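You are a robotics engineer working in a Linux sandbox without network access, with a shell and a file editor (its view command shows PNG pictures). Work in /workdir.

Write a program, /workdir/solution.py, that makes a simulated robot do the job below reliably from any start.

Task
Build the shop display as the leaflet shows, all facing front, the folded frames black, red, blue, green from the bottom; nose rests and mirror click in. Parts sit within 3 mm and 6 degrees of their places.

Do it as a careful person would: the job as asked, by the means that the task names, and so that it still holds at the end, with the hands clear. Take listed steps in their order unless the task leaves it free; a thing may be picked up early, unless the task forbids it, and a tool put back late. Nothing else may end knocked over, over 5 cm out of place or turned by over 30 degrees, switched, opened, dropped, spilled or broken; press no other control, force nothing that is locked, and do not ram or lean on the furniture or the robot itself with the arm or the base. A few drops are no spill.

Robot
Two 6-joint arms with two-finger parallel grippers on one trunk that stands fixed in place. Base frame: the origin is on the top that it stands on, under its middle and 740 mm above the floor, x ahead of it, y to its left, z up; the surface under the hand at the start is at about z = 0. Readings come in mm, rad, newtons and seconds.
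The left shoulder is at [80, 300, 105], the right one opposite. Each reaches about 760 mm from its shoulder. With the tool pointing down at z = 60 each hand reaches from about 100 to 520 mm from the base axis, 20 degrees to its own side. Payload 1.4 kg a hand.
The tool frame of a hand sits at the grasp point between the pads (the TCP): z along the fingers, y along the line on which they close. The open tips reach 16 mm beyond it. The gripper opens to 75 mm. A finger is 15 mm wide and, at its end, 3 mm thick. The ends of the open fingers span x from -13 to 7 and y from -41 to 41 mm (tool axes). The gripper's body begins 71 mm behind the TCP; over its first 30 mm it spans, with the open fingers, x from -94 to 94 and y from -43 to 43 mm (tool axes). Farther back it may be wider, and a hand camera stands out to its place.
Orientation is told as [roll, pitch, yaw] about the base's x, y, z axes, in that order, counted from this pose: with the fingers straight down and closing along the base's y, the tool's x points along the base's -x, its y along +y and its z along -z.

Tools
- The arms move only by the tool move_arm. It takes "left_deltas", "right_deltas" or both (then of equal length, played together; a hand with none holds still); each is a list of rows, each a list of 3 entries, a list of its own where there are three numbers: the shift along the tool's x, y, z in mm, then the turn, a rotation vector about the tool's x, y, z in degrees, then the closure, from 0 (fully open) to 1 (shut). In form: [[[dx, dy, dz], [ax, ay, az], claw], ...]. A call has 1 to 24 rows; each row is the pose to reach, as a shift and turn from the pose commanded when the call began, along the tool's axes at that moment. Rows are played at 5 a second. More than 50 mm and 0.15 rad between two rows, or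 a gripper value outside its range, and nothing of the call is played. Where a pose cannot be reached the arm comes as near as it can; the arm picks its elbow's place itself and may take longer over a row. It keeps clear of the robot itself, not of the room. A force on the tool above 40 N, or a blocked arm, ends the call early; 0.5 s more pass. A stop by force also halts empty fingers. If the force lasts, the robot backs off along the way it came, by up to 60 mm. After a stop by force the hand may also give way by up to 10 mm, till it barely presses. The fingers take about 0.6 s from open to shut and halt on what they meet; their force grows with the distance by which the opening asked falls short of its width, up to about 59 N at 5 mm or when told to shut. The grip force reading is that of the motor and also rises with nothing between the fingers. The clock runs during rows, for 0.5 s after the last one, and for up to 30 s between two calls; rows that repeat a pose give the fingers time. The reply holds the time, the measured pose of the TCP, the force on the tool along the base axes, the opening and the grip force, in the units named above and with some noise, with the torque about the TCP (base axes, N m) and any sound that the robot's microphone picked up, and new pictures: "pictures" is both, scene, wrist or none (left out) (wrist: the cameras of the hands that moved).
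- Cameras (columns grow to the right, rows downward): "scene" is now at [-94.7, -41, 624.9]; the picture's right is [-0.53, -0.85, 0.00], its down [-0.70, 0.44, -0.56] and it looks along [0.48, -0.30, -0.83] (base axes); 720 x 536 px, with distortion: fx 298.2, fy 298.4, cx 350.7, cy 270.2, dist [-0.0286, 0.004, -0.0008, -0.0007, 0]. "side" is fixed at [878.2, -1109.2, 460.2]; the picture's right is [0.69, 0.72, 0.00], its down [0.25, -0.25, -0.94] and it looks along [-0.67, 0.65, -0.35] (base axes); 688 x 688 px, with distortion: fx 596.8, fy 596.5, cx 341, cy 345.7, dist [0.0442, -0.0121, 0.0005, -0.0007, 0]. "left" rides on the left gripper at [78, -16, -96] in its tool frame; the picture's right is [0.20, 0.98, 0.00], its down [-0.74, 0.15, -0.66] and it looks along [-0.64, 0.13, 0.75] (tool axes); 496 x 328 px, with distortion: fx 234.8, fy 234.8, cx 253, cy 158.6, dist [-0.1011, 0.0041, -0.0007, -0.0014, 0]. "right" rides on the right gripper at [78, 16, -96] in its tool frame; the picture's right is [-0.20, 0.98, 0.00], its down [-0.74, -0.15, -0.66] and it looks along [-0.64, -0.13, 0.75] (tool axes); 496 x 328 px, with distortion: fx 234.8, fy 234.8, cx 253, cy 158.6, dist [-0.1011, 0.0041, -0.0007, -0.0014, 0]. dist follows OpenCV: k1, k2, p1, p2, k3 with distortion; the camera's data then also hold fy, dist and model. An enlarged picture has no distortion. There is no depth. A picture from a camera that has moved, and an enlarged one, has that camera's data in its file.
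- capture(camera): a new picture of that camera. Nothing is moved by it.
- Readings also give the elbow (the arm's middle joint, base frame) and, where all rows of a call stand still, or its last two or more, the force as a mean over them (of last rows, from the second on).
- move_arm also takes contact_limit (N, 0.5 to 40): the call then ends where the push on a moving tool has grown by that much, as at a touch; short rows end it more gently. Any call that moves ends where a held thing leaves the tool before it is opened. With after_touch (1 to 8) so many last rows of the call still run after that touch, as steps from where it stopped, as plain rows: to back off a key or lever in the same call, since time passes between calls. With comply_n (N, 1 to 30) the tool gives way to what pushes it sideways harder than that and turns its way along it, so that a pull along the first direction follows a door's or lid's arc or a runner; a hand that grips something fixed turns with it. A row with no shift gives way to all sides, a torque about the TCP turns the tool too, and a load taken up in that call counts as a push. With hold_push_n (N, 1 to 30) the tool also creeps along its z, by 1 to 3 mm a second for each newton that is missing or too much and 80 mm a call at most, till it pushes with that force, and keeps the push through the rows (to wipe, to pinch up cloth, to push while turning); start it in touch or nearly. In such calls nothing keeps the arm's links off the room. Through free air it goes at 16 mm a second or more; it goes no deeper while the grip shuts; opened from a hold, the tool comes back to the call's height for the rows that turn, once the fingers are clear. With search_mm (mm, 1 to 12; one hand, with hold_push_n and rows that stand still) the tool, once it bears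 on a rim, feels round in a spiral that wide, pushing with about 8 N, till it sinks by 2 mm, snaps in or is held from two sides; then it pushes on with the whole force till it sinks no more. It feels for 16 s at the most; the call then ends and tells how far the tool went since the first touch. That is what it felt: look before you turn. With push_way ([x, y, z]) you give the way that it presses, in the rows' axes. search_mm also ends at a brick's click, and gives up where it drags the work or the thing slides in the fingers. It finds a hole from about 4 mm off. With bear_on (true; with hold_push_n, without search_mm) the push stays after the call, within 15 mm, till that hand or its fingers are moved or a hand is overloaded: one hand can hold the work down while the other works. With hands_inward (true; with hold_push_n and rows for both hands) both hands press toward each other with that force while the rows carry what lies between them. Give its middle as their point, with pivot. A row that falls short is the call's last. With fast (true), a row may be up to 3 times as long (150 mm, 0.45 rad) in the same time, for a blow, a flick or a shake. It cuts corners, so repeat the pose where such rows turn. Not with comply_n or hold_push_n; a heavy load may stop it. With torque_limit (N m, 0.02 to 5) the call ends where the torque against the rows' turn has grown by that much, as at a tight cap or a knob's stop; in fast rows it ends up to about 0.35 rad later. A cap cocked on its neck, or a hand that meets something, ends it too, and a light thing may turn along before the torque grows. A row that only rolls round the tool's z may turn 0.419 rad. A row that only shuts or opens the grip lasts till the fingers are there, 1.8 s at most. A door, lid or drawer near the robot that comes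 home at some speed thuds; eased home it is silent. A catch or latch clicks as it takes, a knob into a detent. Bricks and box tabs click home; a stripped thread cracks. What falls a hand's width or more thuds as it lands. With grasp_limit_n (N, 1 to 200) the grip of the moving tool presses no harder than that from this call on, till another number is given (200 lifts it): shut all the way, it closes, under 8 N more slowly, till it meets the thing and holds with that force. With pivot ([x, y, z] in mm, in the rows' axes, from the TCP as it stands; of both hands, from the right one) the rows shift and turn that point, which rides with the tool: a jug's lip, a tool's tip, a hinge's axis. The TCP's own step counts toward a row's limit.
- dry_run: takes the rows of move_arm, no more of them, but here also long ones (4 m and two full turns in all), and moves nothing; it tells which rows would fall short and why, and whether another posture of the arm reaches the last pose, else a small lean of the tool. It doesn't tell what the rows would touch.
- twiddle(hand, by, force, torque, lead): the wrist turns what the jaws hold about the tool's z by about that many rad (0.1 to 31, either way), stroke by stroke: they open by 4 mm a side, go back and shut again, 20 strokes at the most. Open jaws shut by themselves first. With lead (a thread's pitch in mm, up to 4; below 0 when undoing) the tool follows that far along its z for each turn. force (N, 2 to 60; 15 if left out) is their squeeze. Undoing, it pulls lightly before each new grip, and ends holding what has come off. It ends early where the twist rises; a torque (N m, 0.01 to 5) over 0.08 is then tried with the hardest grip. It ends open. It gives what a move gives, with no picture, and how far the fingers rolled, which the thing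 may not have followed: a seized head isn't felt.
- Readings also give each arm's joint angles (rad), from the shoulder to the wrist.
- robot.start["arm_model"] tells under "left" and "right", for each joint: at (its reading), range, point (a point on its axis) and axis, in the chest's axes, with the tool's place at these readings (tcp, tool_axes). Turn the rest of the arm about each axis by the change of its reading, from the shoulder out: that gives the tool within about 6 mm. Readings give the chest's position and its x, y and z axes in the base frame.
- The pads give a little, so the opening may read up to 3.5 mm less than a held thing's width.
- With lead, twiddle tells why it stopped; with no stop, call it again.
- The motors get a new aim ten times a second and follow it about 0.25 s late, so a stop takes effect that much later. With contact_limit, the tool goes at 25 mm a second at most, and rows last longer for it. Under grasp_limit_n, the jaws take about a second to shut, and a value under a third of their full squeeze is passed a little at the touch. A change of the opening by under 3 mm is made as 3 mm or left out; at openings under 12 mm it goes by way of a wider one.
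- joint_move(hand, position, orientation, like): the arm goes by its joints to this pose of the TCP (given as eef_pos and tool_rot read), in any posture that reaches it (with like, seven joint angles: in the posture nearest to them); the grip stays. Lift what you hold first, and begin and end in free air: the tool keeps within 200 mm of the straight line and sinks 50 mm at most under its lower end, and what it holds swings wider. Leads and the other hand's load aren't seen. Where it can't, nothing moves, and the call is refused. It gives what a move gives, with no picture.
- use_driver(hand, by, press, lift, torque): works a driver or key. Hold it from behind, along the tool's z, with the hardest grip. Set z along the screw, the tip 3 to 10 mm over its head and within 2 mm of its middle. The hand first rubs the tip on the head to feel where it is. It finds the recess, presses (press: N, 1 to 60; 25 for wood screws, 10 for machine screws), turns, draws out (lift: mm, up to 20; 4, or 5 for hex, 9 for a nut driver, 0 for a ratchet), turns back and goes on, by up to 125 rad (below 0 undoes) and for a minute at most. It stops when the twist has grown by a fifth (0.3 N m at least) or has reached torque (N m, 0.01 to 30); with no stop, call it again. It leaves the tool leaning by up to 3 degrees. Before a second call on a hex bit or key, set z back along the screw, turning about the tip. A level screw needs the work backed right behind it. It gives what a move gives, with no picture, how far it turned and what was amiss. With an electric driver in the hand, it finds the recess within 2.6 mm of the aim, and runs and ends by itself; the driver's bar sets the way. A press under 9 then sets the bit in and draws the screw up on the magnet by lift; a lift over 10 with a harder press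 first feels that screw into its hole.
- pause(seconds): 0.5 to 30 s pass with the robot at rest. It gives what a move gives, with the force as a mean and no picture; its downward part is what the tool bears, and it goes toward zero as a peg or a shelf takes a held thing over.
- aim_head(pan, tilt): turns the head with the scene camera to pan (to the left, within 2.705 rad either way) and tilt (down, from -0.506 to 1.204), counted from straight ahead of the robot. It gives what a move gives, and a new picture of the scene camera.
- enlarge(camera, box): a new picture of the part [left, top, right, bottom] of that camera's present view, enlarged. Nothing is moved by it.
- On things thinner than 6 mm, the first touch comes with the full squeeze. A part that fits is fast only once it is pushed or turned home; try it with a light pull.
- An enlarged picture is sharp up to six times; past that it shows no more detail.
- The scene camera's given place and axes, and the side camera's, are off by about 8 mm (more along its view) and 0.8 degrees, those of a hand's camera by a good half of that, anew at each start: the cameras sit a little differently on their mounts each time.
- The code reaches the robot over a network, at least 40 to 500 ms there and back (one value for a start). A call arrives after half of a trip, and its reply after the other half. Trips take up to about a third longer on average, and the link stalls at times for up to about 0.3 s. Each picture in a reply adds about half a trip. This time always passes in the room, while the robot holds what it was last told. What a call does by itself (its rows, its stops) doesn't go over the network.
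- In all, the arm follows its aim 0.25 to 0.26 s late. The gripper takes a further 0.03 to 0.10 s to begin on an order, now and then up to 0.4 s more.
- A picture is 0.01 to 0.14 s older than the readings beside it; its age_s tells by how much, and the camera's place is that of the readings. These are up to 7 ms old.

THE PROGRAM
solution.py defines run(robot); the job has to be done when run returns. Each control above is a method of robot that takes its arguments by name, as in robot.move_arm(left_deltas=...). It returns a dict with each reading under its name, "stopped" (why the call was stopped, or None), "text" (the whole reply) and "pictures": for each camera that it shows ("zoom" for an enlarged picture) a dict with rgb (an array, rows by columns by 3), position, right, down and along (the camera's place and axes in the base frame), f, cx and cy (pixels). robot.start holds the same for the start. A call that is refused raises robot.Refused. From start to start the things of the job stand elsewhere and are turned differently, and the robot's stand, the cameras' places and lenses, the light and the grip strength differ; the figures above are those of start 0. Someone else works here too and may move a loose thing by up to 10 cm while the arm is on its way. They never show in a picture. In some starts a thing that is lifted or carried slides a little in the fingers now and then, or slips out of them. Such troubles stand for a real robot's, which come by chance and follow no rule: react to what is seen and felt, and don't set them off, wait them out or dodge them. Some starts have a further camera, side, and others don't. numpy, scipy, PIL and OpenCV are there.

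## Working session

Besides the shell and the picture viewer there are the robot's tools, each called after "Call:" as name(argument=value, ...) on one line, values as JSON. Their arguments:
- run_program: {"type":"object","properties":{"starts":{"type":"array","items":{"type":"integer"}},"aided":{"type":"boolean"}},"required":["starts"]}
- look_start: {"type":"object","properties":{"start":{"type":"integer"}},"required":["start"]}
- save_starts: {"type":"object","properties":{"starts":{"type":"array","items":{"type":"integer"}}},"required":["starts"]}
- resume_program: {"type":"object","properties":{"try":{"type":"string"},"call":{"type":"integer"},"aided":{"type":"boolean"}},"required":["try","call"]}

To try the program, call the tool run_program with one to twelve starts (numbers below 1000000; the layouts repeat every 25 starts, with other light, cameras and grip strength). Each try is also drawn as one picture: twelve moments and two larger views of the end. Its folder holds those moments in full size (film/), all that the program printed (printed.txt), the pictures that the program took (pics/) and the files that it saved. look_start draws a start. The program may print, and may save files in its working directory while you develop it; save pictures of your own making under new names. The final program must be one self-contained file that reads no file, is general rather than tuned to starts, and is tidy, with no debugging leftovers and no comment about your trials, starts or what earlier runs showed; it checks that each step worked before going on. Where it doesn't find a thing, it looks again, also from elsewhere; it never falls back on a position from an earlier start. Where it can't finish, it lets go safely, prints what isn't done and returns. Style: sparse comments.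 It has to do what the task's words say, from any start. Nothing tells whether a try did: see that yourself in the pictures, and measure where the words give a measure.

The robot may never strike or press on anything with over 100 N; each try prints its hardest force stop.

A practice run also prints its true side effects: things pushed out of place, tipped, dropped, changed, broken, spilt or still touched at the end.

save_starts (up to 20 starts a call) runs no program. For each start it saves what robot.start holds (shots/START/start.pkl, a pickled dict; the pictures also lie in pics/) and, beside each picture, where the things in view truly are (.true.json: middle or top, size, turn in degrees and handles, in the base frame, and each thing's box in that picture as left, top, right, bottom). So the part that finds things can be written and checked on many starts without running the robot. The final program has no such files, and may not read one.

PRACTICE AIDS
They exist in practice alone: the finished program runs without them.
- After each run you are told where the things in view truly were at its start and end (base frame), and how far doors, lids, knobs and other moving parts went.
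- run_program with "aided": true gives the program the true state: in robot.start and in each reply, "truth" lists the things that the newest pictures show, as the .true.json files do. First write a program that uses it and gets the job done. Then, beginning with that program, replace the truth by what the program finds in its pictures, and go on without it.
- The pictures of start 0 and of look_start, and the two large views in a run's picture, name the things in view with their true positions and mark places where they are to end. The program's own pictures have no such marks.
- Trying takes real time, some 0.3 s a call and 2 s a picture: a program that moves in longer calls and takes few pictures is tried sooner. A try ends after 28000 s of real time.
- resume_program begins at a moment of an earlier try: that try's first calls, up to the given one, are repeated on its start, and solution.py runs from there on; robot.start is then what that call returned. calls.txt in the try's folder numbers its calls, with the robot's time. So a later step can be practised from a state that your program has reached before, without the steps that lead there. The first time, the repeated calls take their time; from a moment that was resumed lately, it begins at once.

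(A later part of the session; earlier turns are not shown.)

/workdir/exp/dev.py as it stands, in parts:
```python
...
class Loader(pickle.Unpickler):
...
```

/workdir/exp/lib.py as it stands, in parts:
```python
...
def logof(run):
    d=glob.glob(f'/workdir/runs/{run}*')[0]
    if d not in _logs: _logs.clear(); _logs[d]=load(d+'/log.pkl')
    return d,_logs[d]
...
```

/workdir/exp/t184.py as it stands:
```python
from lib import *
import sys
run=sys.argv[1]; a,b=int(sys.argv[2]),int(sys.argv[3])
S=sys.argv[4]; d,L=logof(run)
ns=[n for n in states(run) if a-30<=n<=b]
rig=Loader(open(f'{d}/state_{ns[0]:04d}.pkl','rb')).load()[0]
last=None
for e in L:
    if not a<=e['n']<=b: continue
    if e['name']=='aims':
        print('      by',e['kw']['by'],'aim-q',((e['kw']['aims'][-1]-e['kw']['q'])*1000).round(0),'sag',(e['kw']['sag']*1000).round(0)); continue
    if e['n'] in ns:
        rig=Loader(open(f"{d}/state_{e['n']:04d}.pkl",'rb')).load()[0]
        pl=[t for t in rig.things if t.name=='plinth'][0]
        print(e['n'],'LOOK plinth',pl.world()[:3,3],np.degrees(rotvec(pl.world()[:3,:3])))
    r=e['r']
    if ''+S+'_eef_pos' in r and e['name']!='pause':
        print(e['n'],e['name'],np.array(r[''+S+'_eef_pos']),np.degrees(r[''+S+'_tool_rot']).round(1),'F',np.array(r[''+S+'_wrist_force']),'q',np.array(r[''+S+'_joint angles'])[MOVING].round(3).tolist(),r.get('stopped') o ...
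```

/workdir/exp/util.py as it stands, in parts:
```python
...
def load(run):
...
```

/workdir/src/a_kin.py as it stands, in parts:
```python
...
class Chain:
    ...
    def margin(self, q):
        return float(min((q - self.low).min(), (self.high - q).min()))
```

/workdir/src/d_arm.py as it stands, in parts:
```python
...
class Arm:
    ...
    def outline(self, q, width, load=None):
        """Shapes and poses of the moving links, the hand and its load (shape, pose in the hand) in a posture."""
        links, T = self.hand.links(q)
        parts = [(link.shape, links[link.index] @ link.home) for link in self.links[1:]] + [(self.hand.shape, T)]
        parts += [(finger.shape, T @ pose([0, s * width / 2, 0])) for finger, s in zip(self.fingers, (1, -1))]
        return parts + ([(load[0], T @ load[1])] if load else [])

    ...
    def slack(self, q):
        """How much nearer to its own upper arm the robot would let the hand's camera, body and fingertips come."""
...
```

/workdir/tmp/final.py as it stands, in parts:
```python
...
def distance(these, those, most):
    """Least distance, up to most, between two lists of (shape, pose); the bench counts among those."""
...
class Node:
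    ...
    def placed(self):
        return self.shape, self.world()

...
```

View /workdir/tmp/m188.png

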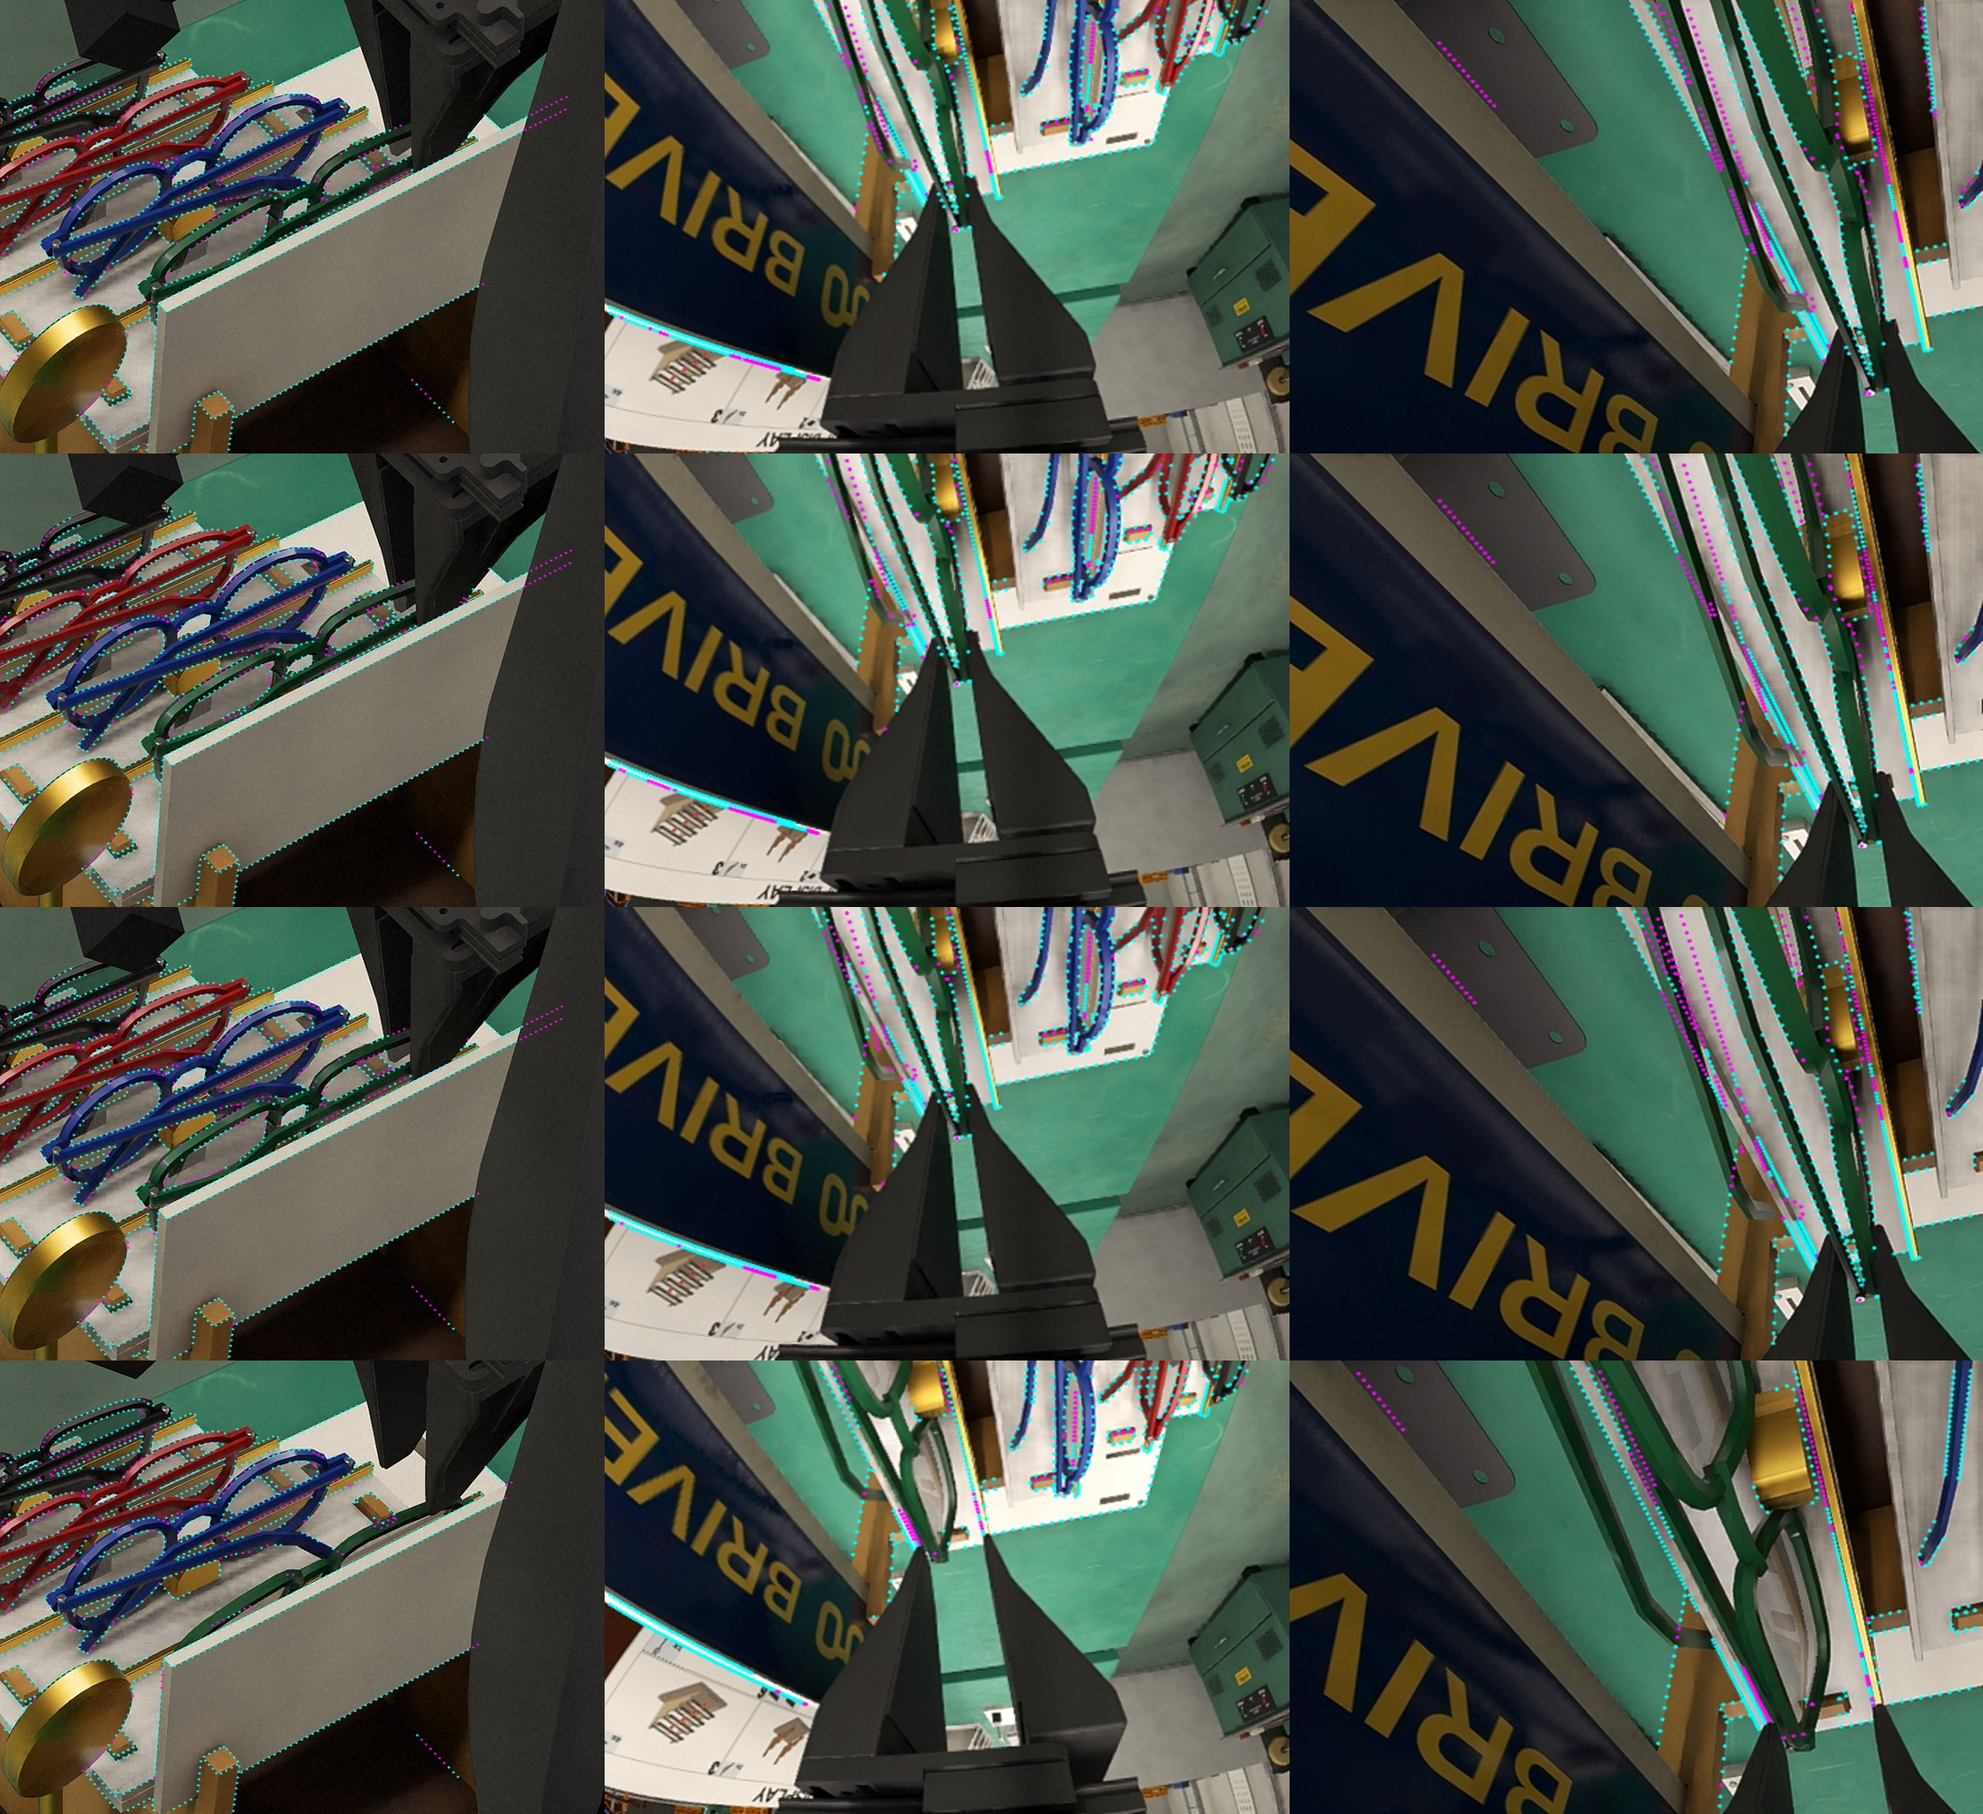

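View /workdir/tmp/m195.png

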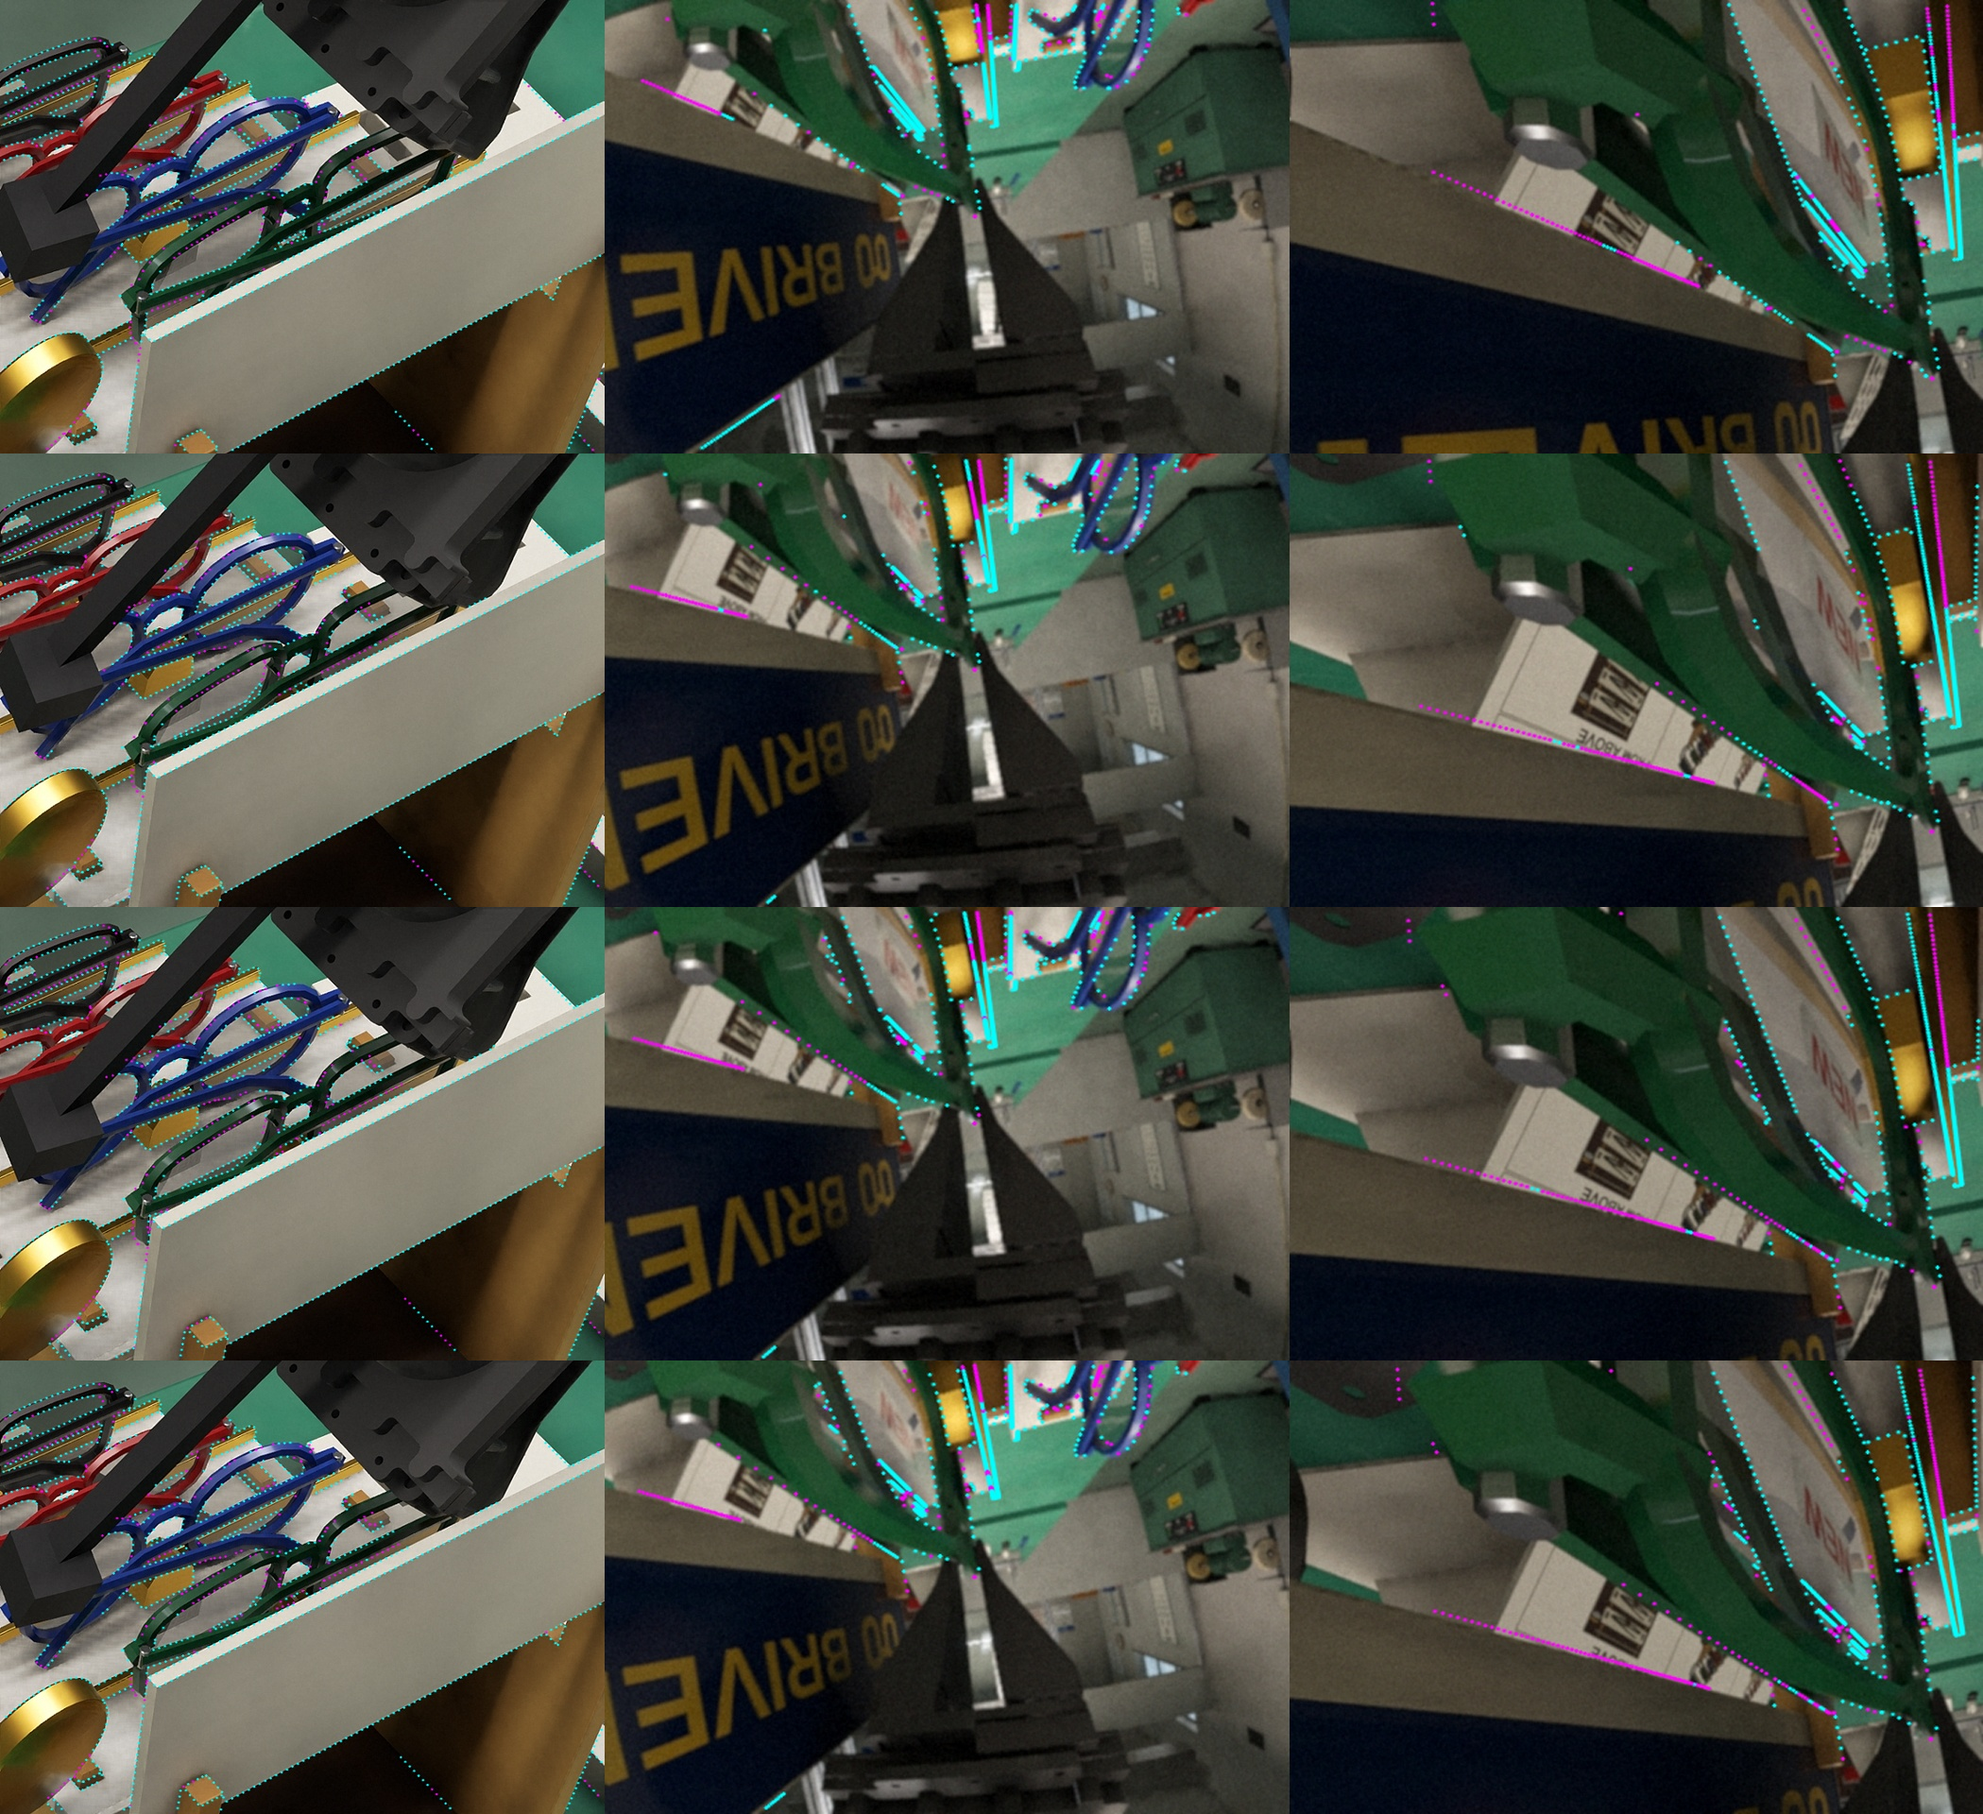

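```bash
cd /workdir/exp && cat lib.py | head -60; cat > t195.py <<'EOF'
from lib import *
import sys
run=sys.argv[1]; d,L=logof(run)
for n in map(int,sys.argv[2:]):
    rig=Loader(open(f'{d}/state_{n:04d}.pkl','rb')).load()[0]
    arm=rig.right; part=arm.load
    print(n,'grip',arm.hold.T[:3,3],'tool z in part',arm.hold.T[:3,2],'q',arm.q,'slack',arm.slack(arm.q), 'margin',arm.chain.margin(arm.q))
    names=['l1','l2','l3','hand','f+','f-','load']
    for nm,o in zip(names,arm.outline(arm.q,arm.opening,(part.shape,part.T))):
        ds=[(distance([o],[t.placed()],30),t.name) for t in rig.things if t is not part]
        print('   ',nm,['%s %.1f'%(b,a) for a,b in sorted(ds) if a<30])
EOF
python t195.py 042_start195 909 930 940; python t195.py 042_start188 927 948; python t184.py 042_start195 900 952 right | cut -c1-200
```

```text
from util import *
import glob as _g
for _f in sorted(_g.glob('/workdir/src/[a-z]_*.py')): exec(compile(open(_f).read(),_f,'exec'))
_s=open('/workdir/exp/vis.py').read(); exec(_s[_s.index('def rectify'):])
class Still:
    class Refused(Exception): pass
    def __init__(s,k): s.start=pickle.load(open(f'/workdir/shots/{k}/start.pkl','rb'))
class Rep:
    def __init__(s,L): s.start=dict(L[0]['r'],pictures={p['kind']:p for p in pics(L[:1])})
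def at(rig,L,n):
    r=[e['r'] for e in L if e['n']<=n and 'right_eef_pos' in e['r']][-1]
    for a in rig.arms: a.read(r)
def why(arm,q,width,load=None,but=()):
    rig=arm.rig; names=['upper','fore','wrist','hand','f1','f2','load']
    B=[b for b in rig.bodies() if b not in but and b not in arm.links and arm.hand not in b.line()]
    O=[(b.name,b.placed()) for b in B]+[('pole',(POLE,np.eye(4))),('behind',(BEHIND,np.eye(4)))]
    out=[]
    for n,p in zip(names,arm.outline(q,width,load)):
        d0=distance([p],[],30); out.append((d0,n,'bench'))
        out+=[(d,n,m) for m,o in O for d in [distance([p],[o],30)] if d<d0]
    return 'm%.2f(J%d) '%(arm.chain.margin(q),1+np.minimum(q-arm.chain.low,arm.chain.high-q).argmin())+' '.join('%s-%s:%.1f'%(n,m,d) for d,n,m in sorted(out)[:4] if d<22)
_s=open('/workdir/exp/dev.py').read(); LOG={}
exec(_s[_s.index('class Logged'):_s.index('import json')]); exec(_s[_s.index('class Saver'):_s.index('def run(')])
def ckpt(run,name='end'):
    return Loader(open(glob.glob(f'/workdir/runs/{run}*/{name}*.pkl')[0],'rb')).load()[0]

_logs={}
def logof(run):
    d=glob.glob(f'/workdir/runs/{run}*')[0]
    if d not in _logs: _logs.clear(); _logs[d]=load(d+'/log.pkl')
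    return d,_logs[d]
def state(run,n):
    """rig, views, shown as they were before the look that ended with call n"""
    d,L=logof(run)
    rig,views,shown=Loader(open(f'{d}/state_{n:04d}.pkl','rb')).load()
    for v in views:
        v.rgb=pics([e for e in L if e['n']==v.n and e['r']['pictures']])[0]['rgb']; v.smooth=cv2.GaussianBlur(v.rgb.astype(np.float32),(0,0),0.8)
    return rig,views,shown
def states(run): return sorted(int(f[-8:-4]) for f in glob.glob(logof(run)[0]+'/state_*.pkl'))
def drawn(fit,views,h=480):
    ims=[]
    for v in views:
        im=v.rgb.copy()
        for m in fit.marks:
            if m.view is v:
                for p,g in zip(v.project(apply(m.body.world(),m.local()))[0],getattr(m,'good',[1]*len(m.edge))):
                    cv2.circle(im,tuple(np.round(p*16).astype(int).tolist()),12,(0,255,255) if g else (255,0,255),-1,cv2.LINE_AA,4)
        ims.append(cv2.resize(im,(int(im.shape[1]*h/im.shape[0]),h),interpolation=cv2.INTER_CUBIC))
    return np.hstack(ims)
def told(fit): return ' '.join('%s:%d,%d/%d'%(b.name[:6],100*fit.firmness(b),100*fit.share(b),fit.laid(b)) for b in fit.support if fit.laid(b)>10)
Belief.doubt=lambda s,*a: 0
909 grip [ -6.   -52.34  40.66] tool z in part [ 0.   -0.71 -0.71] q [-0.01 -0.42  2.01  1.45  2.37  1.45] slack 113.8917396729257 margin 0.08675700518048068
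    l1 []
    l2 []
    l3 []
    hand ['header 5.0', 'mirror 21.4', 'blue 28.1']
    f+ ['shelf 20.4', 'blue 28.2', 'panel 29.1']
    f- ['header 15.5', 'shelf 19.3', 'panel 28.1']
    load ['shelf 2.2', 'rest 2.5', 'panel 9.2', 'panel 9.7', 'mirror 24.7', 'header 25.3', 'blue 29.6']
930 grip [ -6.   -52.34  40.66] tool z in part [ 0.   -0.71 -0.71] q [-0.03 -0.43  2.01  1.45  2.35  1.46] slack 114.0550806200325 margin 0.0863004391131621
    l1 []
    l2 []
    l3 []
    hand ['header 3.2', 'mirror 23.8']
    f+ ['shelf 20.6', 'panel 29.1', 'blue 29.8']
    f- ['header 14.9', 'shelf 18.7', 'panel 25.7']
    load ['shelf 1.2', 'rest 2.9', 'panel 9.8', 'panel 10.2', 'header 23.3', 'mirror 25.2']
940 grip [ -6.   -52.34  40.66] tool z in part [ 0.   -0.71 -0.71] q [-0.02 -0.43  2.01  1.45  2.36  1.46] slack 114.40753746308795 margin 0.08370472798232731
    l1 []
    l2 []
    l3 []
    hand ['header 3.2', 'mirror 23.1']
    f+ ['shelf 21.9', 'blue 29.6']
    f- ['header 14.2', 'shelf 20.1', 'panel 26.0']
    load ['shelf 2.8', 'rest 3.2', 'panel 10.0', 'panel 10.2', 'header 23.8', 'mirror 25.0']
927 grip [ -6.   -45.93  42.73] tool z in part [ 0.   -0.26 -0.97] q [-0.57 -0.3   1.83  1.46  1.78  1.01] slack 109.54187718775268 margin 0.07272109934799653
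    l1 []
    l2 []
    l3 []
    hand ['header 8.5']
    f+ ['shelf 22.0', 'blue 27.0', 'panel 29.9']
    f- ['header 17.8', 'shelf 22.0', 'panel 26.4']
    load ['shelf 1.4', 'rest 2.9', 'panel 7.8', 'panel 9.3', 'mirror 24.4', 'header 25.6', 'shelf 28.8', 'blue 29.4']
948 grip [ -6.   -45.93  42.73] tool z in part [ 0.   -0.26 -0.97] q [-0.56 -0.29  1.83  1.47  1.79  1.02] slack 108.48975964446086 margin 0.06467722491043126
    l1 []
    l2 []
    l3 []
    hand ['header 9.0']
    f+ ['shelf 22.0', 'blue 27.0']
    f- ['header 18.3', 'shelf 22.0', 'panel 26.8']
    load ['shelf 1.0', 'rest 1.9', 'panel 6.7', 'panel 10.2', 'mirror 23.0', 'header 25.6', 'shelf 28.2', 'blue 29.6']
901 LOOK plinth [ 304.13 -321.82   19.5 ] [-0.04  0.05  3.31]
902 move_arm [ 234.9 -391.2  181.2] [  1.3 -45.8 -87.2] F [1.2 0.8 1.7] q [-0.017, -0.417, 2.004, 1.454, 2.365, 1.452]  
      by slide aim-q [ -7. -13.  17. -14. -12.   8.] sag [ 0. -1. -6.  1.  1. -1.]
903 move_arm [ 232.9 -390.4  178. ] [  0.2 -45.7 -86.1] F [-0.3 -1.2  0.3] q [-0.014, -0.415, 2.016, 1.454, 2.365, 1.452]  
      by trim aim-q [ 8. 14.  6.  1.  1. -1.] sag [ 0. -1. -6.  1.  1. -1.]
904 move_arm [ 232.6 -392.6  179.8] [  0.7 -46.3 -86.7] F [-1.2  0.   1.7] q [-0.017, -0.422, 2.016, 1.45, 2.375, 1.449]  
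      by trim aim-q [  4.  15.  -6. -15.  -9.   2.] sag [ 0. -1. -6.  1.  1. -1.]
905 move_arm [ 234.3 -390.6  180.2] [  1.1 -46.4 -86.5] F [-0.6 -2.1  1.3] q [-0.007, -0.422, 2.014, 1.449, 2.375, 1.452]  
      by trim aim-q [  7.  -1.  -4.   2. -19.  17.] sag [ 3. -1. -6.  1. -1.  1.]
909 LOOK plinth [ 304.14 -321.64   19.5 ] [-0.04  0.05  3.32]
910 move_arm [ 234.  -391.5  180.3] [  1.5 -46.2 -87.3] F [-0.6  1.   2. ] q [-0.014, -0.422, 2.014, 1.449, 2.372, 1.454]  
      by trim aim-q [ -4.  -1.  -4.   2. -26.  18.] sag [ 3. -1. -5.  2. -1.  1.]
911 move_arm [ 235.1 -390.5  179.5] [  1.3 -46.2 -86.9] F [-2.2 -1.2  3.2] q [-0.009, -0.417, 2.014, 1.449, 2.372, 1.457]  
      by trim aim-q [ -3.  11.  -4.   2. -32.  15.] sag [ 3. -1. -4.  2. -1.  1.]
912 move_arm [ 234.7 -391.7  180.1] [  1.5 -46.3 -87.5] F [-0.3  0.9  1.7] q [-0.014, -0.419, 2.012, 1.449, 2.374, 1.461]  
      by trim aim-q [ -8.   0.  -3.   1. -38. -15.] sag [ 0. -1. -4.  2. -1.  1.]
913 move_arm [ 233.5 -389.9  179.7] [  0.8 -45.6 -86.1] F [-0.6  0.7  1.8] q [-0.014, -0.422, 2.014, 1.447, 2.361, 1.44]  
      by trim aim-q [  1.  19.  -5.   3. -28.   3.] sag [ 0. -0. -4.  2. -1.  1.]
914 move_arm [ 234.6 -389.6  179.2] [  1.3 -45.6 -86.7] F [-1.2  0.   3.9] q [-0.012, -0.422, 2.012, 1.449, 2.361, 1.449]  
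      by trim aim-q [ -2.  18.  -4.   2. -29.  19.] sag [ 0. -0. -4.  2. -1.  1.]
918 LOOK plinth [ 304.39 -321.37   19.49] [-0.04  0.05  3.37]
919 move_arm [ 234.4 -391.   179.9] [  2.  -45.6 -88.1] F [0.3 0.7 2.2] q [-0.019, -0.421, 2.011, 1.449, 2.361, 1.461]  
      by trim aim-q [ -9.  -0.  -2.   2. -34.  14.] sag [-1. -0. -4.  2. -1.  1.]
920 move_arm [ 235.  -391.1  179.1] [  1.3 -45.8 -87.3] F [-0.7  0.1  4.5] q [-0.017, -0.415, 2.012, 1.449, 2.365, 1.457]  
      by trim aim-q [ -3.  18.  -4.   3. -39.  -9.] sag [-1. -0. -3.  2. -1.  1.]
921 move_arm [ 231.9 -391.9  185.5] [  4.2 -46.1 -89.6] F [0.7 0.4 0.2] q [-0.017, -0.45, 2.009, 1.45, 2.37, 1.459]  
      by dip aim-q [-0. -4. -2. -0. -6. -1.] sag [-1. -0. -4.  2. -1.  1.]
925 LOOK plinth [ 304.41 -321.34   19.49] [-0.04  0.05  3.37]
926 move_arm [ 232.7 -391.5  180.3] [  2.5 -45.  -89. ] F [-1.4 -0.9 -0.4] q [-0.031, -0.429, 2.011, 1.45, 2.351, 1.459]  
      by trim aim-q [-3.  6. -5.  3. -9.  1.] sag [-1. -0. -4.  2. -1.  1.]
930 LOOK plinth [ 304.28 -321.6    19.49] [-0.04  0.05  3.36]
931 move_arm [ 232.6 -390.7  181.7] [  3.1 -45.1 -89.2] F [-0.4 -0.6  0.4] q [-0.026, -0.436, 2.011, 1.45, 2.351, 1.459]  
      by trim aim-q [ 6. 12. -4.  2. -2.  1.] sag [-1. -0. -5.  3. -1.  1.]
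932 move_arm [ 234.9 -396.1  178.8] [ -0.2 -46.9 -87. ] F [-1.8  0.3  3.1] q [-0.028, -0.398, 2.011, 1.45, 2.386, 1.457]  
      by dip aim-q [  1.  23.  -4.   3. -36.   2.] sag [-1. -0. -4.  3. -1.  1.]
933 move_arm [ 234.8 -398.1  179.1] [ -0.9 -47.5 -86.7] F [-0.3  1.4  3.5] q [-0.03, -0.393, 2.009, 1.452, 2.396, 1.457]  
      by dip aim-q [  1.  22.  -3.   0. -12.   1.] sag [-1. -0. -4.  3. -1.  1.]
934 move_arm [ 235.1 -398.7  178.7] [ -1.3 -47.8 -86.3] F [-1.   0.3  2.9] q [-0.03, -0.387, 2.009, 1.452, 2.403, 1.457]  
      by dip aim-q [-2. 22. -4.  3. -7.  1.] sag [-1. -0. -4.  3. -1.  1.]
935 move_arm [ 232.2 -398.8  184.9] [  1.7 -48.  -88.6] F [0.9 0.3 0.1] q [-0.03, -0.422, 2.007, 1.454, 2.403, 1.459]  
      by dip aim-q [-1. -4. -2.  0. -2. -1.] sag [-1. -0. -4.  3. -1.  1.]
936 move_arm [ 232.8 -390.9  182.1] [  2.8 -45.3 -88.8] F [0.  0.2 0.9] q [-0.024, -0.433, 2.007, 1.452, 2.356, 1.457]  
      by trim aim-q [  5.  16.  -5.   4. -14.   2.] sag [-1. -0. -4.  3. -1.  1.]
940 LOOK plinth [ 304.23 -321.6    19.49] [-0.04  0.05  3.36]
941 move_arm [ 231.5 -390.4  180.6] [  2.4 -45.3 -88.6] F [ 1.5 -1.   3.2] q [-0.023, -0.435, 2.014, 1.452, 2.356, 1.461]  
      by trim aim-q [ 8.  1. 10.  3. -1. 21.] sag [-1. -0. -5.  4. -1.  2.]
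942 move_arm [ 232.7 -390.5  181. ] [  3.4 -45.5 -89.7] F [-0.2 -0.3 -0.7] q [-0.019, -0.435, 2.014, 1.454, 2.36, 1.477]  
      by trim aim-q [ 9.  0. -4.  3.  9. 13.] sag [-1.  1. -5.  3. -1.  2.]
943 move_arm [ 234.5 -395.9  178.9] [  0.4 -47.3 -87.7] F [-1.1  0.3  4.2] q [-0.021, -0.401, 2.014, 1.454, 2.393, 1.473]  
      by dip aim-q [  2.  25.  -4.   3. -34.   5.] sag [-1.  1. -4.  3. -1.  2.]
944 move_arm [ 234.9 -398.1  178.7] [ -0.6 -47.8 -87.2] F [-0.9  0.1  4.2] q [-0.024, -0.391, 2.012, 1.454, 2.403, 1.471]  
      by dip aim-q [  3.  19.  -3.   2. -12.   3.] sag [-1.  1. -4.  3. -1.  2.]
945 move_arm [ 231.9 -397.8  185.1] [  2.6 -48.  -89.5] F [2.3 0.6 0.3] q [-0.023, -0.428, 2.009, 1.456, 2.405, 1.471]  
      by dip aim-q [-2. -1. -2.  0. -3.  1.] sag [-1.  1. -4.  3. -1.  2.]
946 move_arm [ 233.2 -389.8  181.5] [  3.1 -45.4 -89.2] F [-0.4 -1.2 -0.9] q [-0.016, -0.433, 2.011, 1.454, 2.36, 1.471]  
      by trim aim-q [  5.  15.  -6.   5. -14.   1.] sag [-1.  1. -4.  3. -1.  2.]
950 LOOK plinth [ 304.27 -321.52   19.49] [-0.04  0.05  3.39]
951 move_arm [ 236.2 -395.1  178.7] [ -1.  -47.1 -86.4] F [-2.3 -0.3  3.3] q [-0.017, -0.384, 2.004, 1.461, 2.391, 1.47]  
      by dip aim-q [  1.  14.   3.  -2. -34.   2.] sag [-1.  1. -5.  4. -1.  1.]
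952 move_arm [ 234.3 -394.6  182.9] [  0.9 -47.4 -87.8] F [ 0.2 -0.7 -1.4] q [-0.014, -0.405, 2.0, 1.468, 2.395, 1.478]  
      by dip aim-q [ -5. -17.  -2.  -3.  -5.  -6.] sag [-1.  1. -5.  4. -1.  1.]
```

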